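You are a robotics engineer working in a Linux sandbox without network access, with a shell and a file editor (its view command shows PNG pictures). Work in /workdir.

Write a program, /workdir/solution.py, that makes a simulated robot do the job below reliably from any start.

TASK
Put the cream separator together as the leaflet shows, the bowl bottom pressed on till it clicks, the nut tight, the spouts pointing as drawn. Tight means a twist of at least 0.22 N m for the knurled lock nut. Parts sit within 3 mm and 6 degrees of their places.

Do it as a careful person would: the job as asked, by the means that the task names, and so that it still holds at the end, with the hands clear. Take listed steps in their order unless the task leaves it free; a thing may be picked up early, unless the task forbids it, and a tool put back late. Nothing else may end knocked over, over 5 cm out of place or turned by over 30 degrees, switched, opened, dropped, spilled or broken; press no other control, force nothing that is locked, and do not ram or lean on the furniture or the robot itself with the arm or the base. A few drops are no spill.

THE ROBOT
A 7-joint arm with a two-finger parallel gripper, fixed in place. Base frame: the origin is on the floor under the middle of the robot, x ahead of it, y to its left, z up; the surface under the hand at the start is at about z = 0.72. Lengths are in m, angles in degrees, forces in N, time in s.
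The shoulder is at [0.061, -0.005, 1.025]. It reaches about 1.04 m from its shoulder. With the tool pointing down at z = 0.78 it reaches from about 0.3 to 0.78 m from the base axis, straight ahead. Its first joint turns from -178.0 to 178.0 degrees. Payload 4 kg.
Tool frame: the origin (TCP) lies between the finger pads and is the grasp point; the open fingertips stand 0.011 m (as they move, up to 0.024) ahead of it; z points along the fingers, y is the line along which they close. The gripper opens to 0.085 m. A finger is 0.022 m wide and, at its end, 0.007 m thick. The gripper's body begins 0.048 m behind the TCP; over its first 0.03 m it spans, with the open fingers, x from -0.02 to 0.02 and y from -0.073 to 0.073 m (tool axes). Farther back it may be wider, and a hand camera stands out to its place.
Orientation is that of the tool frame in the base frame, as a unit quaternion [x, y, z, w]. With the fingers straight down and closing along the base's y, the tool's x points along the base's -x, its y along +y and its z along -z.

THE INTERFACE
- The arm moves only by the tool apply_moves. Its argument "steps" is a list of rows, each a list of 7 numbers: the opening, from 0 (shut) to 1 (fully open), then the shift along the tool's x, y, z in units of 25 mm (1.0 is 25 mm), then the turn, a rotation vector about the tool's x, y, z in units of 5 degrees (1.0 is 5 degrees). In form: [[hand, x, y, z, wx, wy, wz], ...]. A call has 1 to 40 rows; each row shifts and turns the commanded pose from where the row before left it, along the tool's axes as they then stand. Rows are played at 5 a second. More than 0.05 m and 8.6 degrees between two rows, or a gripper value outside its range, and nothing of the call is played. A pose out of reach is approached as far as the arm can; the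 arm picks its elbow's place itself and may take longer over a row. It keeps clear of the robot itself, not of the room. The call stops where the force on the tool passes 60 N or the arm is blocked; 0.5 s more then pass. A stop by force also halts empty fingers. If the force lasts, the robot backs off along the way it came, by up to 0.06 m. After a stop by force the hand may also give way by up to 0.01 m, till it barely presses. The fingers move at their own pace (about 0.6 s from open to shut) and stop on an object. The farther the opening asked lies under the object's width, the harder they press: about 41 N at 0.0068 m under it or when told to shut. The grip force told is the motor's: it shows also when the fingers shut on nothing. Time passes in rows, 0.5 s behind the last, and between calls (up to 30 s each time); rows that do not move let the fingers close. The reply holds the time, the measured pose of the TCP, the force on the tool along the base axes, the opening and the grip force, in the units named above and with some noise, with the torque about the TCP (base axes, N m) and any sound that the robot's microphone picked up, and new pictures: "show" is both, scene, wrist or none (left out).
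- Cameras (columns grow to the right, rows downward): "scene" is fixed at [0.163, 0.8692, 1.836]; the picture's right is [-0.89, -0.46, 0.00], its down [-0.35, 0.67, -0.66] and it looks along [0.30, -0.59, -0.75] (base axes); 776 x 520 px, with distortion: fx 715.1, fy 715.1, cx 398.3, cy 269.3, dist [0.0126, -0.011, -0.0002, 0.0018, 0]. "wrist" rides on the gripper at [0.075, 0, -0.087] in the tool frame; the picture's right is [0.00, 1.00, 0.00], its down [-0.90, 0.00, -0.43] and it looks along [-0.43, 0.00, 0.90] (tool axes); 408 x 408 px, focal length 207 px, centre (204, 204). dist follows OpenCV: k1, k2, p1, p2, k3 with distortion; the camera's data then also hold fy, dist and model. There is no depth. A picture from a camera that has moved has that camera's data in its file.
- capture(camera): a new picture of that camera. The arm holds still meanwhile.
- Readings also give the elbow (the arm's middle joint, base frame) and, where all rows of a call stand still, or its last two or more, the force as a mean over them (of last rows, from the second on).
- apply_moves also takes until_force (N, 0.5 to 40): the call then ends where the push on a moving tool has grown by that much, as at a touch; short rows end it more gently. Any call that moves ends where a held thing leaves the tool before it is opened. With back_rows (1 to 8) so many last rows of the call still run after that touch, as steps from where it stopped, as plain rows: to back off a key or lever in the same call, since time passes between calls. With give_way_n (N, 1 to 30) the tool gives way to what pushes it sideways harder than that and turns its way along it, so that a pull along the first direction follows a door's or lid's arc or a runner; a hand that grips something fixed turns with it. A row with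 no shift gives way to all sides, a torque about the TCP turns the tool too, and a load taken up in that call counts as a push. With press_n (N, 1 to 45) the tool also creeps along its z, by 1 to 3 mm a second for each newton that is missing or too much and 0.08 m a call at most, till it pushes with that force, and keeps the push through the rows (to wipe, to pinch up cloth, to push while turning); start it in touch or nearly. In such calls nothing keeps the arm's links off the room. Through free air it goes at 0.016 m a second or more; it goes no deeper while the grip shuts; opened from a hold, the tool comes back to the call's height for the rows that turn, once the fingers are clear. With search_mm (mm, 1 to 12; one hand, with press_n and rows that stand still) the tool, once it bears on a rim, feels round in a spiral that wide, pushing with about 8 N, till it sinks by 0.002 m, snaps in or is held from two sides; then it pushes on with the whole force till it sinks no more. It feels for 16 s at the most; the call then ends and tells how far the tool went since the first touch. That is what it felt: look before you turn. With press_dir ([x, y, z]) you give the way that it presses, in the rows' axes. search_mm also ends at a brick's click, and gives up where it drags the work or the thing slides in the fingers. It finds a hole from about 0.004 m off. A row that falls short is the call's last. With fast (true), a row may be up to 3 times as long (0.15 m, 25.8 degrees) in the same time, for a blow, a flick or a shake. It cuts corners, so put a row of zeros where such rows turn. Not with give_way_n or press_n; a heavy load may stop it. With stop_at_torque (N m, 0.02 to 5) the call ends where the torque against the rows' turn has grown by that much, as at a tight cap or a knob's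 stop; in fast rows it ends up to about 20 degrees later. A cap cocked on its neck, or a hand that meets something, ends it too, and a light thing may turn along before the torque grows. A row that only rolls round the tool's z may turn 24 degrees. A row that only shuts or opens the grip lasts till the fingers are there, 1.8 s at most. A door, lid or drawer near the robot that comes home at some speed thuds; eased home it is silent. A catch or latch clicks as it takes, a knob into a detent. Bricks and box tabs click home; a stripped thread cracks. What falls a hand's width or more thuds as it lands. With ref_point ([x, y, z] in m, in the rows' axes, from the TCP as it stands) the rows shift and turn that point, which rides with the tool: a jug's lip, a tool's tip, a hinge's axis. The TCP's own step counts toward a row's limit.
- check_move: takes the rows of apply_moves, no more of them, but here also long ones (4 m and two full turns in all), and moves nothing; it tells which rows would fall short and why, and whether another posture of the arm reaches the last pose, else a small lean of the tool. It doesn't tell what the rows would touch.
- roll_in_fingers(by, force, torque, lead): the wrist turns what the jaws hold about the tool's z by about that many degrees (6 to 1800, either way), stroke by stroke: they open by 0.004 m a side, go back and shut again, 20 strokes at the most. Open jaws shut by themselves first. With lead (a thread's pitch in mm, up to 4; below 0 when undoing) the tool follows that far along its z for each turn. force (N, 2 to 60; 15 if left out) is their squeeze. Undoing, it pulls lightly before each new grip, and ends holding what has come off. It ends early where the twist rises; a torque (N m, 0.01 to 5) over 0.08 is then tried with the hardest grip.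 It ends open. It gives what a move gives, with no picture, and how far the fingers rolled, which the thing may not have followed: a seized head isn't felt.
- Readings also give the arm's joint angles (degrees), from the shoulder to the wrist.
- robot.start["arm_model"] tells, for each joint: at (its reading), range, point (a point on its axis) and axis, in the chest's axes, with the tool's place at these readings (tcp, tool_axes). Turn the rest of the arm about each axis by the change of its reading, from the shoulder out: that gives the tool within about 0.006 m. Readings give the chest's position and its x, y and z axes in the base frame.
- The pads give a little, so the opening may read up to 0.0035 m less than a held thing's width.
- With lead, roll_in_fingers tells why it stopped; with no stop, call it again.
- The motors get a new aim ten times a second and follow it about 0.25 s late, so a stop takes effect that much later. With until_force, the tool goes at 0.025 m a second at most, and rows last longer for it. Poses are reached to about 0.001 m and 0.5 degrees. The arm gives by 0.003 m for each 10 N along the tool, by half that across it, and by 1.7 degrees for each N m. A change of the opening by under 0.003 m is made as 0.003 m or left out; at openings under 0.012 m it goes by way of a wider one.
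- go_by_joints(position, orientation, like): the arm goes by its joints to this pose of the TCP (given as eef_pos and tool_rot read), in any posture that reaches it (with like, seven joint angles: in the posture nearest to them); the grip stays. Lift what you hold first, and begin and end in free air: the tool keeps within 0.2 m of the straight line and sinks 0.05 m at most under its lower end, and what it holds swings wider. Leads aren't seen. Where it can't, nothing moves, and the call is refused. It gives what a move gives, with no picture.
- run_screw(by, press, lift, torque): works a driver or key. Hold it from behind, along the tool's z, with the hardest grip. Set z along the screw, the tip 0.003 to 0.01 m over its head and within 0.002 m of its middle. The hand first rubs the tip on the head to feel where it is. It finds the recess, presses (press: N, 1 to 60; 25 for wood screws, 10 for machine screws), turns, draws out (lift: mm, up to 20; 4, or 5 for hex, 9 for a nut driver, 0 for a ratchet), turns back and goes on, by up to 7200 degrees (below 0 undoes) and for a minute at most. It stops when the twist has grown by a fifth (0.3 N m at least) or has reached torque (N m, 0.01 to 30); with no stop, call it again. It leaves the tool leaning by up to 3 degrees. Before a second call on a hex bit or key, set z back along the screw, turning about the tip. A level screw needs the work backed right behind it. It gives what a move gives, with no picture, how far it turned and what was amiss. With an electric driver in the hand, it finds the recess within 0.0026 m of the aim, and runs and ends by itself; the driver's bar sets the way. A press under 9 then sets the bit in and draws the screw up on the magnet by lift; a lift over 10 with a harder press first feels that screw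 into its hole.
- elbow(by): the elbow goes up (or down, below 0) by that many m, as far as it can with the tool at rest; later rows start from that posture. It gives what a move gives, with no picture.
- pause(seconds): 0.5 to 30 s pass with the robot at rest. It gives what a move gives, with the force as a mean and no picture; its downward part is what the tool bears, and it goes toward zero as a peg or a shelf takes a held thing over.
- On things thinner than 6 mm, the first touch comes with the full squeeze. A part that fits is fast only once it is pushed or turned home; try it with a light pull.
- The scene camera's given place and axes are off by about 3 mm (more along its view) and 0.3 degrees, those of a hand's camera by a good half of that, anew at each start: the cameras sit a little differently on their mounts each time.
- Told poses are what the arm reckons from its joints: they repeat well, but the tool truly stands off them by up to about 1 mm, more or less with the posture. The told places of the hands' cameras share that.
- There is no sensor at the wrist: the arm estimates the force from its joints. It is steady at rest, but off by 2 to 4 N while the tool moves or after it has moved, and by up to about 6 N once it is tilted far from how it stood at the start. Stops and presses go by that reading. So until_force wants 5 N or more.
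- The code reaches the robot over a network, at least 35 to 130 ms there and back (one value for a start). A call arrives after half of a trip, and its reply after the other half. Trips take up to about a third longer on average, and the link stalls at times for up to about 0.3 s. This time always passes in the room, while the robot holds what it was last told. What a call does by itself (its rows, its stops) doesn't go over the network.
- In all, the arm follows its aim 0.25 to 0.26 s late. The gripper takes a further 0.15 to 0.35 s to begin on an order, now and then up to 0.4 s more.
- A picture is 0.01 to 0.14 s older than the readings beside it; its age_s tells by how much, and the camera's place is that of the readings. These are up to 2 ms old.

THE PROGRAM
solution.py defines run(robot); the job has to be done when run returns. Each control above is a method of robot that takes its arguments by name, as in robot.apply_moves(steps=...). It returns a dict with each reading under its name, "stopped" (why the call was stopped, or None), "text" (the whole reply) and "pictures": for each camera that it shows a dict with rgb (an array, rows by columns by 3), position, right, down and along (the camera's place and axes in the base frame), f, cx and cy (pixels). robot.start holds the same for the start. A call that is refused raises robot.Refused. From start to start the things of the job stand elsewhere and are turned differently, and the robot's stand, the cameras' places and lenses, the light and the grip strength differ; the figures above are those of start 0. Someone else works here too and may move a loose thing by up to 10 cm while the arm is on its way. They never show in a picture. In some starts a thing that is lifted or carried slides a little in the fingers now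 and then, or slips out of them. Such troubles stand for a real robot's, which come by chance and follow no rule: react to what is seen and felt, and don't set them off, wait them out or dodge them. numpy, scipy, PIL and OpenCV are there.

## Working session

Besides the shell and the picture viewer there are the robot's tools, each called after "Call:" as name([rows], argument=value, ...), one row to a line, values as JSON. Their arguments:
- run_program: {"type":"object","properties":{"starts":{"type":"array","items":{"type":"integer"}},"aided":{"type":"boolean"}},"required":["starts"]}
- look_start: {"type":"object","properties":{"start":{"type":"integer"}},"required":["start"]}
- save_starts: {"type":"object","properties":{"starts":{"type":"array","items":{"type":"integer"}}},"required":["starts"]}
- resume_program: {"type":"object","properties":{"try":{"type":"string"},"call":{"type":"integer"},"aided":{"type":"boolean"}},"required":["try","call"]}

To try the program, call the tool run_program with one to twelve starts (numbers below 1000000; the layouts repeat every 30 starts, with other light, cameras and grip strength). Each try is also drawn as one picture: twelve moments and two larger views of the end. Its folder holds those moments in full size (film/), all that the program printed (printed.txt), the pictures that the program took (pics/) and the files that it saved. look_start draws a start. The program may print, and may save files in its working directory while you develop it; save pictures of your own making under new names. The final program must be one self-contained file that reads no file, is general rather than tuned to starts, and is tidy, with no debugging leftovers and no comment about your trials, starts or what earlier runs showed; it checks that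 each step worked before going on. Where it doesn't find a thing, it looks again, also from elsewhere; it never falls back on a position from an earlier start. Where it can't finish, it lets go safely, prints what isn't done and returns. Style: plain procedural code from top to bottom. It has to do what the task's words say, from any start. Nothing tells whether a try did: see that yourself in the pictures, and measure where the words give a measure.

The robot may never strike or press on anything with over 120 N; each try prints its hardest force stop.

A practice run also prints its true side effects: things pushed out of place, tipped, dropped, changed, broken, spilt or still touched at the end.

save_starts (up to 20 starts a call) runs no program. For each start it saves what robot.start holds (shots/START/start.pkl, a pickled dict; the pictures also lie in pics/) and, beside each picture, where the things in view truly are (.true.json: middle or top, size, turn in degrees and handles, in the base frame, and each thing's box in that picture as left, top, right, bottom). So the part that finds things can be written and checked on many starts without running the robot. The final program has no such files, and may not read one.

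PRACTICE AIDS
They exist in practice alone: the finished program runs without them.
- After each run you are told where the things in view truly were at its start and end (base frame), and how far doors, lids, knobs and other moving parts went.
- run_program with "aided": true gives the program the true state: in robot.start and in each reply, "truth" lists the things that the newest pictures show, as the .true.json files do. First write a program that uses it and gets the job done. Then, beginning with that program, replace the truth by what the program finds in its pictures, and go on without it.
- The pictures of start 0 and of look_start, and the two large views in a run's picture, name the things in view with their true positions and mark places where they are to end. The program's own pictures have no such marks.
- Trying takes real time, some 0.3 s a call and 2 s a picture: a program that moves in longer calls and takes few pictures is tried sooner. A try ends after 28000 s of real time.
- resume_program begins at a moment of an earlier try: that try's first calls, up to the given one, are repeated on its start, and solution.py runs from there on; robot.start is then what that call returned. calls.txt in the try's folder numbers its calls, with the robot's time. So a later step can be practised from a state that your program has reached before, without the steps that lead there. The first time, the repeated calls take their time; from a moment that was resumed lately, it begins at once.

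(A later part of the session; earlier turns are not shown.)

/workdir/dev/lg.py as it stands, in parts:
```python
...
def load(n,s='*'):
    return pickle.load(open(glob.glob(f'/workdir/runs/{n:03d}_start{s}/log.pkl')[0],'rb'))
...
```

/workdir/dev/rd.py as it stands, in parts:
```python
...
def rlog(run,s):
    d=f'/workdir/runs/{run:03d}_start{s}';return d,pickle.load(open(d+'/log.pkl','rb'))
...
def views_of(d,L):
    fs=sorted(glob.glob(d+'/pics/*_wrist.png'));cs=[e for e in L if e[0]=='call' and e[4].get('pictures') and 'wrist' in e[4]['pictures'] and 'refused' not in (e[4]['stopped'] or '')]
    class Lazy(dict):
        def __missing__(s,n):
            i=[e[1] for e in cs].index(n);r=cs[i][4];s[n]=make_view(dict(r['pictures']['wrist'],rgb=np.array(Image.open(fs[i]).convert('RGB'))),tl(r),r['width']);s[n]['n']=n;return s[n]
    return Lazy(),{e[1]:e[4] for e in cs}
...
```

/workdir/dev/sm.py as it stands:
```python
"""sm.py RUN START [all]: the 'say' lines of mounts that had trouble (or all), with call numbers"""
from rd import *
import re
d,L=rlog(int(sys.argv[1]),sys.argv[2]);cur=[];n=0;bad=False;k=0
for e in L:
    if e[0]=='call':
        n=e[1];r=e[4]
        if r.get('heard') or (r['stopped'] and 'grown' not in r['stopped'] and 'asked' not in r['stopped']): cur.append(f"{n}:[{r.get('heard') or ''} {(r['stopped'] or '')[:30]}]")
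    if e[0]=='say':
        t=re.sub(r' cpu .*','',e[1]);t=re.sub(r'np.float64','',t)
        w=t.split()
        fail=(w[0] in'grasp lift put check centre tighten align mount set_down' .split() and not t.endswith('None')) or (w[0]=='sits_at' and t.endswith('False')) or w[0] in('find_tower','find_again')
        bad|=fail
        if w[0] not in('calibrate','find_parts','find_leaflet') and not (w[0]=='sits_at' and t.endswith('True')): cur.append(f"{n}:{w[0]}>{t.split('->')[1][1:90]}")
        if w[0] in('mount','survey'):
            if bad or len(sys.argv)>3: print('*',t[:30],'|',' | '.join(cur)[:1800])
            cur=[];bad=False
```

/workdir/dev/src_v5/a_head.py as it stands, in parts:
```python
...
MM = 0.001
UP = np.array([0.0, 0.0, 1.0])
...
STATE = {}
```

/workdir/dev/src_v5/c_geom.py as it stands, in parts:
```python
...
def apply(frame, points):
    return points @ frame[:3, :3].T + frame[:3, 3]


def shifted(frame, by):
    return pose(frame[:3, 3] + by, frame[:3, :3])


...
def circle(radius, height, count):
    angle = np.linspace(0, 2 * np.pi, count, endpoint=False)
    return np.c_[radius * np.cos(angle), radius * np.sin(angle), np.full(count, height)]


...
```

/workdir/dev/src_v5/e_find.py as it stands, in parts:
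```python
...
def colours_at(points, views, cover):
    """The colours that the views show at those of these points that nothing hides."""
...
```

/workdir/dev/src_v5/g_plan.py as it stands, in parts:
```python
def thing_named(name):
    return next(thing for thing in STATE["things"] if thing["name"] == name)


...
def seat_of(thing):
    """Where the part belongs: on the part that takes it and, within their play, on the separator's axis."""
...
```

Call:
run_program(starts=[1,2,3,4,5], aided=true)

```text
start 1: the program ran to its end; ended at 1544 s after 772 calls; force stops 0; side effects: none; picture: runs/035_start1/film.png
truly, at the start (base frame, m): separator base middle [0.63, -0.035, 0.77], turned -90.0 degrees; rubber ring middle [0.471, 0.233, 0.737], turned -91.0 degrees; cone disc middle [0.473, 0.314, 0.743], turned -91.0 degrees; cone disc middle [0.551, 0.151, 0.743], turned -91.0 degrees; cone disc middle [0.552, 0.232, 0.743], turned -91.0 degrees; cone disc middle [0.554, 0.313, 0.743], turned -91.0 degrees; cone disc middle [0.633, 0.15, 0.743], turned -91.0 degrees; cone disc middle [0.634, 0.231, 0.743], turned -91.0 degrees; top disc middle [0.519, 0.04, 0.731], turned 82.0 degrees; bowl hood middle [0.714, 0.149, 0.75], turned -91.0 degrees; skim milk spout middle [0.514, -0.271, 0.765], turned -78.0 degrees; cream spout middle [0.516, -0.427, 0.741], turned -168.0 degrees; float chamber middle [0.684, -0.235, 0.744], turned -78.0 degrees; float middle [0.764, 0.391, 0.734], turned 84.0 degrees; milk tank middle [0.754, -0.477, 0.767], turned 123.0 degrees; tap pin middle [0.514, 0.385, 0.776], turned -91.0 degrees
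truly, at the end (base frame, m): separator base middle [0.63, -0.035, 0.77], turned -90.0 degrees; rubber ring middle [0.821, 0.101, 0.735], turned -5.0 degrees; cone disc middle [0.473, 0.314, 0.743], turned -91.0 degrees; cone disc middle [0.63, -0.036, 0.832], turned 20.0 degrees; cone disc middle [0.631, -0.035, 0.829], turned -97.0 degrees; cone disc middle [0.554, 0.313, 0.743], turned -91.0 degrees; cone disc middle [0.63, -0.035, 0.836], turned 102.0 degrees; top disc middle [0.519, 0.04, 0.731], turned 82.0 degrees; bowl hood middle [0.714, 0.149, 0.75], turned -91.0 degrees; skim milk spout middle [0.516, -0.274, 0.765], turned -73.0 degrees; cream spout middle [0.516, -0.427, 0.741], turned -168.0 degrees; float chamber middle [0.684, -0.235, 0.744], turned -78.0 degrees; float middle [0.764, 0.391, 0.734], turned 84.0 degrees; milk tank middle [0.754, -0.476, 0.767], turned 123.0 degrees; tap pin middle [0.514, 0.385, 0.776], turned -91.0 degrees; bowl bottom middle [0.63, -0.035, 0.842], turned 143.0 degrees
rubber ring: the held thing left the tool; the commanded pose is now the measured one
rubber ring: there is no way to grip it
rubber ring: there is no way to grip it
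rubber ring: there is no way to grip it
0 lies (478.8,-135.8,719.5)l5.0h-0 [([0.479, -0.135, 0.725], 0)]
cone disc: it is not where it was
0 -> None
tilted None
1 lies (487.7,-112.5,732.1)l179.2h-157 [([0.488, -0.112, 0.725], 180)]
cone disc: it was set down to be taken anew
cone disc: it was set down to be taken anew
cone disc: it is not in the hand
1 -> None
2 lies (480.3,-135.2,719.9)l3.3h0 [([0.481, -0.135, 0.725], 0)]
cone disc: it is not in the hand
cone disc: it is not in the hand
cone disc: it is not in the hand
2 -> None
tilted None
3 lies (485.0,-132.3,732.1)l179.3h-160 [([0.485, -0.131, 0.725], 180)]
cone disc: it was set down to be taken anew
cone disc: it did not come along
cone disc: it is not in the hand
cone disc: it did not come along
cone disc: it did not come along
3 -> None

start 2: the program ran to its end; ended at 1301 s after 674 calls; force stops 0; side effects: none; picture: runs/035_start2/film.png
truly, at the start (base frame, m): separator base middle [0.53, 0.015, 0.77], turned -90.0 degrees; rubber ring middle [0.378, 0.278, 0.737], turned -90.0 degrees; cone disc middle [0.378, 0.359, 0.743], turned -90.0 degrees; cone disc middle [0.459, 0.197, 0.743], turned -90.0 degrees; cone disc middle [0.459, 0.278, 0.743], turned -90.0 degrees; cone disc middle [0.459, 0.359, 0.743], turned -90.0 degrees; cone disc middle [0.541, 0.197, 0.743], turned -90.0 degrees; cone disc middle [0.541, 0.278, 0.743], turned -90.0 degrees; top disc middle [0.481, 0.513, 0.731], turned -150.0 degrees; bowl hood middle [0.622, 0.197, 0.75], turned -90.0 degrees; skim milk spout middle [0.438, -0.195, 0.765], turned -87.0 degrees; cream spout middle [0.408, -0.394, 0.741], turned 99.0 degrees; float chamber middle [0.611, -0.186, 0.744], turned -87.0 degrees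; float middle [0.376, 0.529, 0.728], turned 55.0 degrees; milk tank middle [0.659, -0.39, 0.768], turned 108.0 degrees; tap pin middle [0.418, 0.43, 0.776], turned -90.0 degrees
truly, at the end (base frame, m): separator base middle [0.53, 0.015, 0.77], turned -90.0 degrees; rubber ring middle [0.53, 0.015, 0.818], turned -169.0 degrees; cone disc middle [0.53, 0.014, 0.825], turned -93.0 degrees; cone disc middle [0.53, 0.015, 0.829], turned -61.0 degrees; cone disc middle [0.531, 0.015, 0.836], turned -118.0 degrees; cone disc middle [0.53, 0.014, 0.832], turned -168.0 degrees; cone disc middle [0.541, 0.197, 0.743], turned -90.0 degrees; cone disc middle [0.541, 0.278, 0.743], turned -90.0 degrees; top disc middle [0.481, 0.513, 0.731], turned -150.0 degrees; bowl hood middle [0.622, 0.197, 0.75], turned -90.0 degrees; skim milk spout middle [0.439, -0.196, 0.765], turned -87.0 degrees; cream spout middle [0.408, -0.394, 0.741], turned 99.0 degrees; float chamber middle [0.611, -0.186, 0.744], turned -87.0 degrees; float middle [0.376, 0.529, 0.728], turned 55.0 degrees; milk tank middle [0.659, -0.39, 0.768], turned 108.0 degrees; tap pin middle [0.418, 0.43, 0.776], turned -90.0 degrees
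0 lies (381.0,-88.7,719.6)l1.8h-0 [([0.381, -0.088, 0.725], 0)]
cone disc: it is not in the hand
cone disc: it is not in the hand
0 -> None
tilted None
1 lies (405.2,-85.2,731.6)l179.3h-13 [([0.405, -0.085, 0.725], 180)]
cone disc: it was set down to be taken anew
cone disc: it was set down to be taken anew
cone disc: it was set down to be taken anew
cone disc: it was set down to be taken anew
cone disc: it was set down to be taken anew
cone disc: it was set down to be taken anew
1 -> None
2 lies (381.6,-86.8,719.4)l2.0h-0 [([0.381, -0.086, 0.725], 0)]
cone disc: it is not in the hand
cone disc: it is not in the hand
cone disc: it is not in the hand
2 -> None
tilted it is not where it was
3 lies (459.8,277.9,738.9)l0.2h0 [([0.459, 0.278, 0.743], 0)]
3 -> None

start 3: the program ran to its end; ended at 1479 s after 723 calls; force stops 0; side effects: none; picture: runs/035_start3/film.png
truly, at the start (base frame, m): separator base middle [0.53, 0.065, 0.77], turned -90.0 degrees; rubber ring middle [0.362, 0.322, 0.737], turned -87.0 degrees; cone disc middle [0.358, 0.403, 0.743], turned -87.0 degrees; cone disc middle [0.447, 0.245, 0.743], turned -87.0 degrees; cone disc middle [0.443, 0.326, 0.743], turned -87.0 degrees; cone disc middle [0.439, 0.407, 0.743], turned -87.0 degrees; cone disc middle [0.529, 0.249, 0.743], turned -87.0 degrees; cone disc middle [0.525, 0.33, 0.743], turned -87.0 degrees; top disc middle [0.596, 0.505, 0.738], turned 149.0 degrees; bowl hood middle [0.61, 0.253, 0.75], turned -87.0 degrees; skim milk spout middle [0.449, -0.152, 0.765], turned -92.0 degrees; cream spout middle [0.389, -0.411, 0.74], turned -67.0 degrees; float chamber middle [0.76, -0.033, 0.737], turned -60.0 degrees; float middle [0.636, 0.365, 0.735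], turned -51.0 degrees; milk tank middle [0.619, -0.335, 0.768], turned 165.0 degrees; tap pin middle [0.395, 0.476, 0.776], turned -87.0 degrees
truly, at the end (base frame, m): separator base middle [0.53, 0.065, 0.77], turned -90.0 degrees; rubber ring middle [0.53, 0.066, 0.818], turned -162.0 degrees; cone disc middle [0.359, 0.403, 0.743], turned -87.0 degrees; cone disc middle [0.447, 0.245, 0.743], turned -87.0 degrees; cone disc middle [0.443, 0.326, 0.743], turned -87.0 degrees; cone disc middle [0.439, 0.407, 0.743], turned -87.0 degrees; cone disc middle [0.53, 0.065, 0.825], turned 172.0 degrees; cone disc middle [0.38, -0.034, 0.725], turned 102.0 degrees; top disc middle [0.596, 0.505, 0.738], turned 149.0 degrees; bowl hood middle [0.61, 0.253, 0.75], turned -87.0 degrees; skim milk spout middle [0.449, -0.152, 0.765], turned -92.0 degrees; cream spout middle [0.389, -0.411, 0.74], turned -67.0 degrees; float chamber middle [0.76, -0.033, 0.737], turned -60.0 degrees; float middle [0.636, 0.365, 0.735], turned -51.0 degrees; milk tank middle [0.619, -0.335, 0.768], turned 165.0 degrees; tap pin middle [0.395, 0.476, 0.776], turned -87.0 degrees
bowl bottom: it is not where it was
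0 lies (382.2,166.1,721.0)l1.5h-0 [([0.382, 0.167, 0.725], 0)]
0 -> None
tilted None
1 lies (393.6,169.5,732.5)l179.4h149 [([0.394, 0.17, 0.725], 180)]
cone disc: it was set down to be taken anew
cone disc: it was set down to be taken anew
cone disc: it was set down to be taken anew
cone disc: it was set down to be taken anew
cone disc: it was set down to be taken anew
cone disc: it was set down to be taken anew
cone disc: it was set down to be taken anew
cone disc: it was set down to be taken anew
cone disc: it was set down to be taken anew
cone disc: it was set down to be taken anew
cone disc: it was set down to be taken anew
cone disc: it was set down to be taken anew
cone disc: it was set down to be taken anew
cone disc: it was set down to be taken anew
cone disc: it was set down to be taken anew
cone disc: it was set down to be taken anew
1 -> it was set down to be taken anew

start 4: the program ran to its end; ended at 1504 s after 740 calls; force stops 0; side effects: none; picture: runs/035_start4/film.png
truly, at the start (base frame, m): separator base middle [0.63, 0.115, 0.77], turned -90.0 degrees; rubber ring middle [0.478, 0.378, 0.737], turned -90.0 degrees; cone disc middle [0.478, 0.459, 0.743], turned -90.0 degrees; cone disc middle [0.559, 0.297, 0.743], turned -90.0 degrees; cone disc middle [0.559, 0.378, 0.743], turned -90.0 degrees; cone disc middle [0.559, 0.459, 0.743], turned -90.0 degrees; cone disc middle [0.641, 0.297, 0.743], turned -90.0 degrees; cone disc middle [0.641, 0.378, 0.743], turned -90.0 degrees; top disc middle [0.455, 0.598, 0.731], turned -162.0 degrees; bowl hood middle [0.722, 0.297, 0.75], turned -90.0 degrees; skim milk spout middle [0.535, -0.065, 0.765], turned -88.0 degrees; cream spout middle [0.513, -0.271, 0.741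], turned 176.0 degrees; float chamber middle [0.708, -0.059, 0.744], turned -88.0 degrees; float middle [0.72, 0.412, 0.735], turned -50.0 degrees; milk tank middle [0.723, -0.318, 0.767], turned 79.0 degrees; tap pin middle [0.518, 0.53, 0.776], turned -90.0 degrees
truly, at the end (base frame, m): separator base middle [0.63, 0.115, 0.77], turned -90.0 degrees; rubber ring middle [0.63, 0.115, 0.818], turned -179.0 degrees; cone disc middle [0.478, 0.461, 0.743], turned -91.0 degrees; cone disc middle [0.63, 0.116, 0.832], turned -14.0 degrees; cone disc middle [0.558, 0.379, 0.743], turned -91.0 degrees; cone disc middle [0.63, 0.115, 0.836], turned -180.0 degrees; cone disc middle [0.631, 0.115, 0.829], turned -38.0 degrees; cone disc middle [0.63, 0.115, 0.825], turned 0.0 degrees; top disc middle [0.455, 0.598, 0.731], turned -162.0 degrees; bowl hood middle [0.7, 0.348, 0.75], turned -88.0 degrees; skim milk spout middle [0.535, -0.065, 0.765], turned -88.0 degrees; cream spout middle [0.513, -0.271, 0.741], turned 176.0 degrees; float chamber middle [0.708, -0.059, 0.744], turned -88.0 degrees; float middle [0.719, 0.411, 0.735], turned -50.0 degrees; milk tank middle [0.723, -0.318, 0.767], turned 79.0 degrees; tap pin middle [0.518, 0.532, 0.776], turned -91.0 degrees
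bowl bottom: stopped in row 3: the held thing left the tool; the commanded pose is now the measured one
0 lies (480.0,215.1,719.4)l3.2h-0 [([0.48, 0.215, 0.725], 0)]
cone disc: it is not in the hand
0 -> None
tilted None
1 lies (467.0,223.4,731.7)l179.5h-73 []
cone disc: it was set down to be taken anew
cone disc: it was set down to be taken anew
cone disc: it was set down to be taken anew
cone disc: it was set down to be taken anew
cone disc: it was set down to be taken anew
cone disc: it was set down to be taken anew
cone disc: it was set down to be taken anew
1 -> None
2 lies (480.1,214.9,719.7)l3.1h-0 [([0.48, 0.215, 0.725], 0)]
cone disc: it is not in the hand
2 -> None
tilted None
3 lies (469.7,219.4,731.8)l179.1h-34 []
cone disc: it was set down to be taken anew
cone disc: it did not come along
3 -> None

start 5: the program ran to its end; ended at 1523 s after 735 calls; force stops 0; side effects: none; picture: runs/035_start5/film.png
truly, at the start (base frame, m): separator base middle [0.58, -0.035, 0.77], turned -90.0 degrees; rubber ring middle [0.428, 0.228, 0.737], turned -90.0 degrees; cone disc middle [0.428, 0.309, 0.743], turned -90.0 degrees; cone disc middle [0.509, 0.147, 0.743], turned -90.0 degrees; cone disc middle [0.509, 0.228, 0.743], turned -90.0 degrees; cone disc middle [0.509, 0.309, 0.743], turned -90.0 degrees; cone disc middle [0.591, 0.147, 0.743], turned -90.0 degrees; cone disc middle [0.591, 0.228, 0.743], turned -90.0 degrees; top disc middle [0.57, 0.393, 0.738], turned 161.0 degrees; bowl hood middle [0.672, 0.147, 0.75], turned -90.0 degrees; skim milk spout middle [0.473, -0.258, 0.765], turned -82.0 degrees; cream spout middle [0.417, -0.489, 0.741], turned -9.0 degrees; float chamber middle [0.781, -0.152, 0.737],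 turned 1.0 degrees; float middle [0.709, 0.373, 0.735], turned 122.0 degrees; milk tank middle [0.612, -0.438, 0.768], turned -6.0 degrees; tap pin middle [0.468, 0.38, 0.776], turned -90.0 degrees
truly, at the end (base frame, m): separator base middle [0.58, -0.035, 0.77], turned -90.0 degrees; rubber ring middle [0.58, -0.034, 0.818], turned 177.0 degrees; cone disc middle [0.428, 0.309, 0.743], turned -90.0 degrees; cone disc middle [0.58, -0.035, 0.825], turned -118.0 degrees; cone disc middle [0.509, 0.228, 0.743], turned -90.0 degrees; cone disc middle [0.452, -0.099, 0.725], turned 43.0 degrees; cone disc middle [0.591, 0.147, 0.743], turned -90.0 degrees; cone disc middle [0.591, 0.228, 0.743], turned -90.0 degrees; top disc middle [0.57, 0.393, 0.738], turned 161.0 degrees; bowl hood middle [0.672, 0.147, 0.75], turned -90.0 degrees; skim milk spout middle [0.474, -0.259, 0.765], turned -80.0 degrees; cream spout middle [0.417, -0.489, 0.741], turned -9.0 degrees; float chamber middle [0.781, -0.152, 0.737], turned 1.0 degrees; float middle [0.709, 0.373, 0.735], turned 123.0 degrees; milk tank middle [0.612, -0.438, 0.768], turned -6.0 degrees; tap pin middle [0.468, 0.38, 0.776], turned -90.0 degrees
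0 lies (428.7,-134.3,720.4)l1.5h0 [([0.429, -0.135, 0.725], 0)]
0 -> None
tilted None
1 lies (440.6,-98.4,732.4)l179.2h-0 []
cone disc: it was set down to be taken anew
cone disc: it was set down to be taken anew
cone disc: it was set down to be taken anew
cone disc: it was set down to be taken anew
cone disc: it was set down to be taken anew
cone disc: it was set down to be taken anew
cone disc: it was set down to be taken anew
cone disc: it was set down to be taken anew
cone disc: it was set down to be taken anew
cone disc: it was set down to be taken anew
cone disc: it was set down to be taken anew
cone disc: it was set down to be taken anew
cone disc: the held thing left the tool; the commanded pose is now the measured one
cone disc: it was set down to be taken anew
cone disc: it was set down to be taken anew
cone disc: it was set down to be taken anew
1 -> it was set down to be taken anew
```

```bash
cd /workdir/dev; python3 - <<'P'
from rd import *
for s,a,b in ((3,0,60),):
    L=pickle.load(open(f'/workdir/runs/035_start{s}/log.pkl','rb'))
    n=0;out=[]
    for e in L:
        if e[0]=='call': n=e[1]
        if e[0]=='say' and n>200 and e[1].split()[0] in('plan_grip','plan_setting_down','put'): out.append(f"{n} {e[1].split(' cpu')[0][:90]}")
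        if e[0]=='call' and n>200 and 'truth' in e[4] and e[4].get('pictures'):
            t=[t for t in e[4]['truth'] if t['name']=='cone disc' and t['centre'][1]<0.22 and abs(t['centre'][0]-0.53)>0.03]
            if t and (not out or not out[-1].endswith(f"tilt {t[0]['tilt']}")): out.append(f"{n}    {t[0]['centre']} tilt {t[0]['tilt']}")
    print('\n'.join(out[a:b]))
P
```

```text
205    [0.394, 0.17, 0.795] tilt 180
205 plan_setting_down cone disc -> (44.6, '(380.5,166.0,738.6)l179.8h-6')
208 put cone disc -> it was set down to be taken anew
212    [0.382, 0.167, 0.725] tilt 180
226 plan_grip cone disc -> w50 d8 (-1.5,8.6,-9.8)l120.0h100
229    [0.382, 0.167, 0.725] tilt 180
229 plan_grip cone disc -> w50 d8 (-0.0,-0.0,-11.9)l180.0h0
233    [0.382, 0.167, 0.725] tilt 180
239    [0.382, 0.168, 0.795] tilt 179
239 plan_setting_down cone disc -> (44.6, '(380.5,166.0,738.7)l179.6h73')
242 put cone disc -> it was set down to be taken anew
246    [0.382, 0.166, 0.725] tilt 180
260 plan_grip cone disc -> w50 d8 (-1.5,8.6,-9.8)l120.0h100
263    [0.382, 0.166, 0.725] tilt 180
263 plan_grip cone disc -> w50 d8 (-4.4,-7.5,-9.8)l120.0h-120
267    [0.382, 0.166, 0.725] tilt 180
273 plan_setting_down cone disc -> (34.7, '(380.5,166.0,775.2)l64.0h120')
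286 put cone disc -> it was set down to be taken anew
290    [0.328, 0.157, 0.725] tilt 180
304 plan_grip cone disc -> w50 d8 (0.1,-0.0,-11.9)l180.0h0
307    [0.328, 0.157, 0.725] tilt 180
307 plan_grip cone disc -> w50 d8 (-0.0,0.0,-11.9)l180.0h0
309    [0.328, 0.157, 0.725] tilt 180
315 plan_setting_down cone disc -> (44.7, '(379.9,-34.0,738.7)l179.5h-124')
318 put cone disc -> it was set down to be taken anew
322    [0.38, -0.033, 0.725] tilt 180
336 plan_grip cone disc -> w50 d8 (0.1,0.0,-11.9)l180.0h0
339    [0.38, -0.033, 0.725] tilt 180
339 plan_grip cone disc -> w50 d8 (-0.0,-0.0,-11.9)l180.0h0
341    [0.38, -0.033, 0.725] tilt 180
347 plan_setting_down cone disc -> (44.2, '(379.9,-34.0,739.4)l178.0h-166')
350 put cone disc -> it was set down to be taken anew
368 plan_grip cone disc -> w50 d8 (0.0,-0.0,-11.9)l180.0h0
371 plan_grip cone disc -> w50 d8 (0.0,-0.0,-11.9)l180.0h0
379    [0.38, -0.035, 0.795] tilt 179
379 plan_setting_down cone disc -> (44.1, '(379.9,-34.0,738.7)l179.5h66')
382 put cone disc -> it was set down to be taken anew
400 plan_grip cone disc -> w50 d8 (-0.0,-0.0,-11.9)l180.0h0
403 plan_grip cone disc -> w50 d8 (0.0,0.0,-11.9)l180.0h0
411    [0.382, -0.034, 0.796] tilt 180
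411 plan_setting_down cone disc -> (44.2, '(379.9,-34.0,739.1)l178.6h176')
414 put cone disc -> it was set down to be taken anew
418    [0.381, -0.033, 0.725] tilt 180
432 plan_grip cone disc -> w50 d8 (0.0,-0.0,-11.9)l180.0h0
435    [0.381, -0.033, 0.725] tilt 180
435 plan_grip cone disc -> w50 d8 (-0.0,0.0,-11.9)l180.0h0
437    [0.381, -0.033, 0.725] tilt 180
443 plan_setting_down cone disc -> (44.1, '(379.9,-34.0,738.6)l179.8h131')
446 put cone disc -> it was set down to be taken anew
464 plan_grip cone disc -> w50 d8 (0.1,-0.0,-11.9)l180.0h0
467 plan_grip cone disc -> w50 d8 (0.0,-0.0,-11.9)l180.0h0
475    [0.381, -0.033, 0.795] tilt 180
475 plan_setting_down cone disc -> (44.2, '(379.9,-34.0,739.1)l178.7h162')
478 put cone disc -> it was set down to be taken anew
482    [0.381, -0.034, 0.725] tilt 180
496 plan_grip cone disc -> w50 d8 (-4.4,-7.5,-9.8)l120.0h-120
499    [0.381, -0.034, 0.725] tilt 180
499 plan_grip cone disc -> w50 d8 (-4.4,-7.5,-9.8)l120.0h-120
501    [0.381, -0.034, 0.725] tilt 180
507 plan_setting_down cone disc -> (34.2, '(379.9,-34.0,775.5)l64.0h120')
```

```bash
cd /workdir/dev; python3 sm.py 35 1 2>&1 | cut -c1-170 | head -24; cat pv.py | head -20
```

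```text
* mount rubber ring -> None | 42:plan_grip>w6 d4.5 (28.4,-0.9,22.1)l0.0h-90 | 46:plan_grip>w6 d4.5 (28.4,0.0,22.1)l0.0h-90 | 51:grasp>None | 54:lift>None | 56:[thud the h
* mount cone disc -> None | 132:plan_grip>w50 d8 (-0.0,-0.0,13.9)l0.0h-150 | 137:plan_grip>w50 d8 (0.0,0.0,13.9)l0.0h-150 | 142:grasp>None | 145:lift>None | 145:plan_sett
* mount cone disc -> None | 225:grasp>None | 228:lift>None | 228:plan_setting_down>(35.2, '(480.2,-135.5,772.0)l64.0h160') | 233:set_down>it was set down to be taken anew
* mount cone disc -> None | 388:plan_grip>w50 d8 (-0.1,-0.1,13.9)l0.0h-160 | 393:plan_grip>w50 d8 (-0.0,-0.0,13.9)l0.0h-160 | 398:grasp>None | 401:lift>None | 401:plan_se
* mount cone disc -> None | 561:grasp>None | 564:lift>None | 564:plan_setting_down>(35.6, '(480.2,-135.5,772.1)l64.0h160') | 569:set_down>it was set down to be taken anew
"""pv.py RUN START scale cols n1 n2 ... [crop=x0,y0,x1,y1]: montage of the wrist pictures of these calls"""
from rd import *
a=[x for x in sys.argv[1:] if '=' not in x];o=dict(x.split('=') for x in sys.argv[1:] if '=' in x)
d,L=rlog(int(a[0]),a[1]);W,R=views_of(d,L)
ns=[int(x) for x in a[4:]] or [e[1] for e in L if e[0]=="call" and e[4].get("pictures") and e[2]!="start"]
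ims=[np.uint8(255*W[n]['rgb'][:,:,::-1]**0.8) for n in ns]
mont(ims,'m1.png',int(a[3]),float(a[2]),[int(x) for x in o['crop'].split(',')] if 'crop' in o else None,ns)
```

```bash
cd /workdir/dev; python3 - <<'P'
from rd import *
L=pickle.load(open(f'/workdir/runs/035_start1/log.pkl','rb'))
n=0
for e in L:
    if e[0]=='call': n=e[1]
    if e[0]=='say' and 50<n<131: print(n,e[1].split(' cpu')[0][:150])
    if e[0]=='call' and 50<n<131 and e[4].get('pictures'):
        t=[t for t in e[4].get('truth',[]) if t['name']=='rubber ring']
        print(n,'   pic',t and (t[0]['centre'],t[0]['tilt']))
P
```

```text
51 grasp rubber ring -> None
54    pic ([0.471, 0.233, 0.807], 1)
54 lift rubber ring -> None
56 put rubber ring -> the held thing left the tool; the commanded pose is now the measured one
62    pic ([0.821, 0.101, 0.735], 155)
64    pic ([0.821, 0.101, 0.735], 155)
66    pic ([0.821, 0.101, 0.735], 155)
68    pic ([0.821, 0.101, 0.735], 155)
68 sits_at rubber ring -> True
68 candidates rubber ring -> [(0.28, '(637.7,-77.8,878.2)l13.3h-1')]
68 candidates rubber ring -> [(0.31, '(616.6,-126.1,883.7)l97.5h-5')]
70    pic ([0.821, 0.101, 0.735], 155)
72    pic ([0.821, 0.101, 0.735], 155)
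74    pic ([0.821, 0.101, 0.735], 155)
76    pic ([0.821, 0.101, 0.735], 155)
76 candidates rubber ring -> [(0.35, '(670.2,-80.8,728.7)l22.9h1'), (0.31, '(675.2,-31.0,740.2)l55.6h-3')]
76 candidates rubber ring -> [(0.75, '(635.2,-77.6,764.2)l64.7h-1'), (0.68, '(667.7,-36.7,770.8)l113.3h0'), (0.44, '(609.3,-79.6,777.2)l79.4h0')]
76 find_again rubber ring -> True
76 plan_grip rubber ring -> None
76 grasp rubber ring -> there is no way to grip it
76 put rubber ring -> there is no way to grip it
77 make_room rubber ring -> None
79    pic ([0.821, 0.101, 0.735], 155)
81    pic ([0.821, 0.101, 0.735], 155)
83    pic ([0.821, 0.101, 0.735], 155)
85    pic ([0.821, 0.101, 0.735], 155)
85 sits_at rubber ring -> False
85 candidates rubber ring -> [(0.26, '(630.9,-74.2,874.1)l7.9h0'), (0.26, '(674.1,-39.4,873.6)l51.6h-2')]
85 candidates rubber ring -> []
87    pic ([0.821, 0.101, 0.735], 155)
89    pic ([0.821, 0.101, 0.735], 155)
91    pic ([0.821, 0.101, 0.735], 155)
93    pic ([0.821, 0.101, 0.735], 155)
93 candidates rubber ring -> [(0.43, '(642.4,-76.2,776.0)l81.9h7'), (0.36, '(580.4,-33.9,774.6)l50.2h2'), (0.3, '(671.2,-80.8,729.7)l3.1h0')]
93 candidates rubber ring -> [(0.68, '(610.3,-7.6,772.6)l121.1h-10'), (0.41, '(607.1,32.0,747.1)l109.8h-1'), (0.4, '(567.4,-31.9,768.6)l107.6h-3')]
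93 find_again rubber ring -> True
93 plan_grip rubber ring -> None
93 grasp rubber ring -> there is no way to grip it
93 put rubber ring -> there is no way to grip it
94 make_room rubber ring -> None
96    pic ([0.821, 0.101, 0.735], 155)
98    pic ([0.821, 0.101, 0.735], 155)
100    pic ([0.821, 0.101, 0.735], 155)
102    pic ([0.821, 0.101, 0.735], 155)
102 sits_at rubber ring -> False
102 candidates rubber ring -> []
102 candidates rubber ring -> [(0.26, '(683.6,-38.1,895.0)l61.7h-2'), (0.26, '(578.5,-64.9,898.2)l100.4h4'), (0.25, '(639.7,-161.4,914.6)l95.8h-3')]
104    pic ([0.821, 0.101, 0.735], 155)
106    pic ([0.821, 0.101, 0.735], 155)
108    pic ([0.821, 0.101, 0.735], 155)
110    pic ([0.821, 0.101, 0.735], 155)
110 candidates rubber ring -> [(0.32, '(670.5,-81.0,727.7)l8.0h0'), (0.3, '(585.3,-84.1,755.7)l40.0h6')]
110 candidates rubber ring -> [(0.52, '(607.8,-73.1,771.6)l73.6h-6'), (0.46, '(609.4,-79.8,769.6)l90.3h3'), (0.37, '(570.8,-34.7,768.1)l73.2h2')]
110 find_again rubber ring -> True
110 plan_grip rubber ring -> None
110 grasp rubber ring -> there is no way to grip it
110 put rubber ring -> there is no way to grip it
111 make_room rubber ring -> None
113    pic ([0.821, 0.101, 0.735], 155)
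115    pic ([0.821, 0.101, 0.735], 155)
117    pic ([0.821, 0.101, 0.735], 155)
119    pic ([0.821, 0.101, 0.735], 155)
119 sits_at rubber ring -> True
119 find_again rubber ring -> True
```

```bash
cd /workdir/dev; sed -n '/^def tint_match/,/^def /p' src/*.py | head -40; sed -n '/^def behind_part/,/^def /p' src/*.py; python3 pv.py 35 1 1.2 4 113 115 117 119 104 106 108 110; python3 - <<'P'
from rd import *
L=pickle.load(open(f'/workdir/runs/035_start1/log.pkl','rb'))
n=0
for e in L:
    if e[0]=='call': n=e[1]
    if e[0]=='say' and 118<n<135: print(n,e[1].split(' cpu')[0][:150])
P
```

```text
def tint_match(name, frame, views, anyhow):
    """How well the part's colours agree with the views; only its main one counts if it may lie anyhow."""
    match, least = 1.0, 0.25 if anyhow else 0.4
    for radius, height, tint in PARTS[name]["tints"]:
        if tint == PARTS[name]["tints"][0][2] or not anyhow:
            points = apply(frame, circle(radius, height + 0.5, 24) * MM)
            colours = [colours_at(points, [view], [] if anyhow else [(name, frame)]) for view in views]
            like = max((likeness(np.median(some, 0), tint) for some in colours if len(some) > 3), default=0.67)
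            match *= least + (1 - least) * like
    return match


def turned_to_mark(name, frame, views, cover=()):
def behind_part(name, frame, points, eye):
    """Which points the part, standing at this frame, hides from the eye."""
    part = PARTS[name]
    start = apply(inverse(frame), points)
    way = apply(inverse(frame), eye) - start
    way /= np.linalg.norm(way, axis=1, keepdims=True)
    nearest = ((UP * part["height"] / 2 - start) * way).sum(1)
    size = np.hypot(part["radius"], part["height"] / 2)
    first, last = np.maximum(nearest - size, 1.5 * MM), np.maximum(nearest + size, 1.5 * MM)
    steps = first[:, None] + (last - first)[:, None] * np.linspace(0, 1, 48) ** 1.5
    ray = start[:, None] + way[:, None] * steps[..., None]
    column = np.minimum(np.hypot(ray[..., 0], ray[..., 1]) * 2000 + 0.5, 199).astype(int)
    row = np.clip(ray[..., 2] * 2000 + 4.5, 0, 299).astype(int)
    return part["raster"][row, column].any(1)


def behind_spout(name, frame, points, eye):
119 sits_at rubber ring -> True
119 find_again rubber ring -> True
132 sits_at rubber ring -> True
132 check rubber ring -> None
132 centre rubber ring -> None
132 mount rubber ring -> None
132 plan_grip cone disc -> w50 d8 (-0.0,-0.0,13.9)l0.0h-150
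```

View /workdir/dev/m1.png

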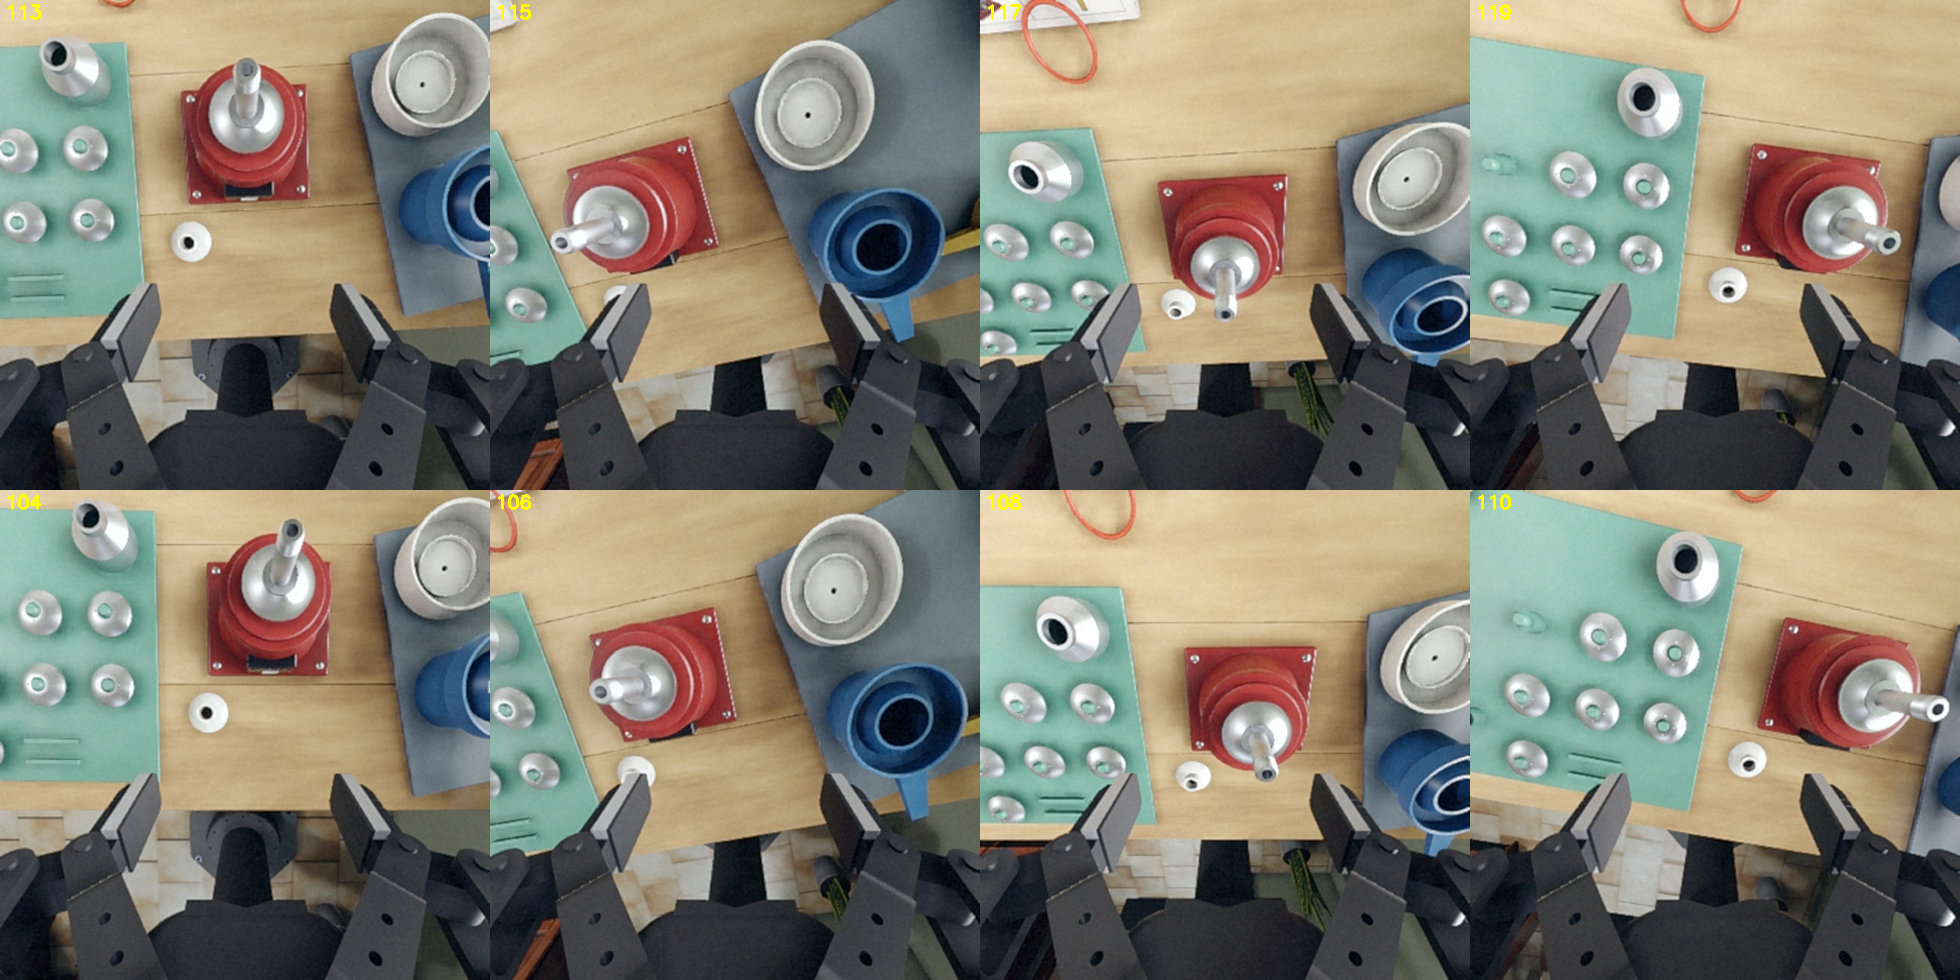

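```bash
cd /workdir/dev; cat off.py; sed -n '/^def colours_at/,/^def /p;/^def likeness/,/^def /p;/^def prepare_parts/,/^def /p' src/*.py
cat > t41.py <<'E'
from off import *
import glob
for run in (27,28,35):
  for d in sorted(glob.glob(f'/workdir/runs/{run:03d}_start*')):
    s=d.split('start')[1]
    try: d,L=rlog(run,s)
    except: continue
    W,R=views_of(d,L);out=[]
    for i,e in enumerate(L):
        if e[0]=='enter' and e[1]=='sits_at' and e[2] in('rubber ring','bowl bottom'):
            f=next(x for x in L[i:] if x[0]=='fit');STATE.update(pickle.loads(e[4]));STATE['mount']=f[8]
            views=[W[n] for n in f[3]];ring=thing_named('rubber ring');bb=thing_named('bowl bottom')
            seat=seat_of(ring) if e[2]=='rubber ring' else shifted(f[6],UP*0.0088)
            pts=apply(seat,circle(28,2,36)*MM)
            c=colours_at(pts,views,[('bowl bottom',shifted(seat,-UP*0.0088))])
            m=np.median(c,0)
            out.append(f"{e[2][0]}{len(views)} {m[0]:.2f},{m[1]:.2f} {(c[:,0]>0.2).mean():.2f}")
    print(run,s,' | '.join(out))
E
python3 t41.py
```

```text
"""offline helper: restore(run,start,what,index) loads the logged STATE"""
from rd import *
class _R: pass
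def restore(run,s,what='take',name=None,k=0):
    d,L=rlog(run,s);W,R=views_of(d,L)
    es=[e for e in L if e[0]=='enter' and e[1]==what and name in(None,e[2])];e=es[k]
    STATE.update(pickle.loads(e[4]));r=_R();r.start=R[min(R)];STATE.update(robot=r,reading=R[e[3]])
    first=[x[3] for x in L if x[0]=='enter' and x[1]=='mount']
    ns=[n for n in R if R[n].get('pictures') and n>0 and n<=(first[0] if first else 999)]
    STATE['survey']=[W[n] for n in ns]
    return d,L,W,R,e[3]
def prepare_parts():
    """Adds to each part its size, a raster of its cross-section and points along its edges."""
    for name, part in PARTS.items():
        solid = np.array(part["solid"], float)
        part["bulk"] = BULK.get(name, [(0, solid[:, 0].max(), 0, solid[:, 1].max())])
        part["radius"], part["height"] = solid.max(0) * MM
        raster = np.zeros((300, 200), np.uint8)
        cv2.fillPoly(raster, [np.int32(np.round(solid * 2 + [0, 4]))], 1)
        part["raster"] = cv2.erode(raster, np.ones((3, 3), np.uint8)) > 0
        points, along = [], []
        for radius, height in part["rims"]:
            ring = circle(radius, height, int(np.clip(2.4 * radius, 16, 96)))
            points.append(ring)
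            along.append(np.cross(UP, ring) / radius)
        for a, b in np.array(part.get("lines", []), float):
            length = np.linalg.norm(b - a)
            points.append(np.linspace(a, b, int(np.clip(length / 3, 9, 30)))[1:-1])
            along.append(np.tile((b - a) / length, (len(points[-1]), 1)))
        part["edge"] = np.concatenate([np.full(len(p), i) for i, p in enumerate(points)])
        part["points"], part["along"] = np.vstack(points) * MM, np.vstack(along)


def make_view(picture, tool=None, width=None):
def likeness(rgb, tint):
    """From 0 to 1, how well these colours pass for the tint."""
    shade = np.log(rgb + 0.02)
    shade = np.stack([shade[..., 0] - shade[..., 1], shade[..., 2] - shade[..., 1], shade.max(-1)], -1)
    return np.exp(-(((shade - np.clip(shade, *TINTS[tint])) / [0.08, 0.1, 0.25]) ** 2).sum(-1))


def colours_at(points, views, cover):
def colours_at(points, views, cover):
    """The colours that the views show at those of these points that nothing hides."""
    colours = [np.zeros((0, 3))]
    for view in views:
        free = in_sight(view, points)
        for name, frame in cover:
            free &= ~behind_part(name, frame, points, camera(view)[:3, 3])
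        colours.append(sample(view["rgb"], project(view, points)[None])[0][free])
    return np.vstack(colours)


def tint_match(name, frame, views, anyhow):
27 0 b1 0.69,0.65 1.00 | r1 0.67,0.31 1.00
27 23 b4 0.86,0.40 1.00 | b1 0.76,0.77 1.00 | r1 0.91,0.59 1.00
27 24 b1 0.96,0.98 1.00 | r1 0.95,0.61 1.00
27 25 b4 0.86,0.45 1.00 | b1 0.89,0.92 1.00 | r1 0.81,0.49 1.00
27 26 b1 0.70,0.70 1.00 | r1 0.79,0.51 1.00
27 27 b1 0.63,0.63 1.00 | r1 0.84,0.72 1.00
27 28 b4 0.82,0.40 1.00
27 29 
28 30 b1 0.66,0.67 1.00 | r1 0.84,0.47 1.00
28 31 b1 0.79,0.76 1.00 | r1 0.79,0.45 1.00
28 32 b1 0.99,0.99 1.00 | r1 0.95,0.67 1.00
28 35 b1 0.71,0.71 1.00 | r1 0.90,0.56 1.00
28 38 b1 0.49,0.49 1.00 | r1 0.59,0.32 1.00
28 39 b1 0.74,0.75 1.00 | r1 0.94,0.67 1.00
28 40 b1 0.93,0.90 1.00 | r1 0.91,0.63 1.00
28 43 b1 0.60,0.63 1.00 | r1 0.85,0.55 1.00
28 57 b1 0.70,0.70 1.00 | r1 0.81,0.53 1.00
28 58 b1 0.69,0.68 1.00 | r1 0.84,0.46 1.00
35 1 b1 0.54,0.56 1.00 | r4 0.54,0.56 1.00 | r4 0.55,0.56 1.00 | r4 0.55,0.55 1.00 | r4 0.56,0.57 1.00 | r1 0.49,0.51 1.00
35 2 b1 0.82,0.81 1.00 | r1 0.89,0.65 1.00
35 3 b1 0.73,0.72 1.00 | r1 0.91,0.55 1.00
35 4 b1 0.64,0.63 1.00 | r1 0.70,0.37 1.00
35 5 b1 0.76,0.74 1.00 | r1 0.89,0.53 1.00
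```

```bash
cd /workdir/dev; python3 - <<'P'
t=open('t41.py').read()
t=t.replace("m=np.median(c,0)","c=np.log(c+0.02);c=np.c_[c[:,0]-c[:,1],c[:,2]-c[:,1]];m=np.median(c,0)").replace("(c[:,0]>0.2)","(c[:,0]>0.15)").replace("(27,28,35)","(21,22,27,28,35)")
open('t41.py','w').write(t)
P
python3 t41.py | cut -c1-170
```

```text
21 11 b1 -0.00,0.01 0.00 | r1 0.50,-0.09 1.00
21 17 b1 -0.02,0.03 0.00 | r1 0.42,-0.07 1.00
21 18 b1 0.01,-0.01 0.00 | r1 0.33,-0.14 0.84 | r4 0.39,-0.15 0.99
21 19 b1 0.03,-0.00 0.00 | r1 0.58,-0.17 1.00
21 20 b1 0.04,0.00 0.00 | r1 0.46,-0.14 1.00
21 21 b1 0.01,0.03 0.00 | r1 0.58,-0.07 1.00
21 22 b1 0.04,-0.01 0.00 | r1 0.74,-0.10 0.97
21 6 b1 0.00,0.04 0.00 | r1 0.23,-0.00 0.66 | r4 0.25,-0.00 0.70
22 11 b1 -0.00,0.01 0.00 | r1 0.54,-0.10 1.00
22 12 b1 -0.04,0.03 0.00 | r1 0.34,-0.03 0.97
22 14 b1 0.00,-0.00 0.00 | r1 0.40,-0.13 1.00
22 15 b1 -0.03,0.01 0.00 | r1 0.55,-0.16 1.00
22 16 b1 0.08,-0.06 0.00 | r1 0.49,-0.16 1.00
22 17 b1 -0.02,0.03 0.00 | r1 0.38,-0.05 1.00
22 22 b1 0.05,-0.01 0.00 | r1 0.71,-0.09 1.00
22 23 b1 -0.00,0.02 0.00 | r1 0.41,-0.10 0.97
22 24 b1 -0.02,0.04 0.00 | r1 0.42,-0.00 0.97
22 6 b1 0.00,0.01 0.00 | r1 0.34,-0.05 0.94
27 0 b1 0.04,0.00 0.00 | r1 0.77,-0.07 1.00
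27 23 b4 0.73,-0.04 0.94 | b1 -0.00,0.01 0.00 | r1 0.41,-0.10 0.97
27 24 b1 -0.01,0.01 0.00 | r1 0.40,-0.01 0.94
27 25 b4 0.68,-0.00 0.95 | b1 -0.02,0.02 0.00 | r1 0.53,-0.10 0.97
27 26 b1 0.02,0.03 0.00 | r1 0.47,-0.07 0.97
27 27 b1 0.02,0.02 0.00 | r1 0.14,-0.18 0.38
27 28 b4 0.68,-0.06 0.89
27 29 
28 30 b1 -0.02,0.06 0.00 | r1 0.59,-0.06 1.00
28 31 b1 0.03,0.01 0.00 | r1 0.56,-0.09 1.00
28 32 b1 0.00,-0.00 0.00 | r1 0.36,-0.12 0.97
28 35 b1 -0.00,0.03 0.00 | r1 0.48,-0.06 1.00
28 38 b1 -0.03,0.03 0.00 | r1 0.57,-0.10 1.00
28 39 b1 -0.01,0.00 0.00 | r1 0.39,-0.12 0.97
28 40 b1 0.02,0.01 0.00 | r1 0.32,-0.07 0.75
28 43 b1 -0.04,0.02 0.00 | r1 0.52,-0.12 0.97
28 57 b1 0.00,-0.01 0.00 | r1 0.46,-0.14 1.00
28 58 b1 0.02,0.02 0.00 | r1 0.57,-0.12 1.00
35 1 b1 -0.02,-0.01 0.00 | r4 -0.02,-0.01 0.00 | r4 -0.02,-0.02 0.00 | r4 -0.02,-0.01 0.00 | r4 -0.02,-0.01 0.00 | r1 -0.03,-0.01 0.00
35 2 b1 0.01,0.00 0.00 | r1 0.34,-0.10 0.97
35 3 b1 0.02,-0.00 0.00 | r1 0.51,-0.14 1.00
35 4 b1 -0.00,-0.01 0.00 | r1 0.64,-0.19 1.00
35 5 b1 0.03,-0.00 0.00 | r1 0.50,-0.14 1.00
```

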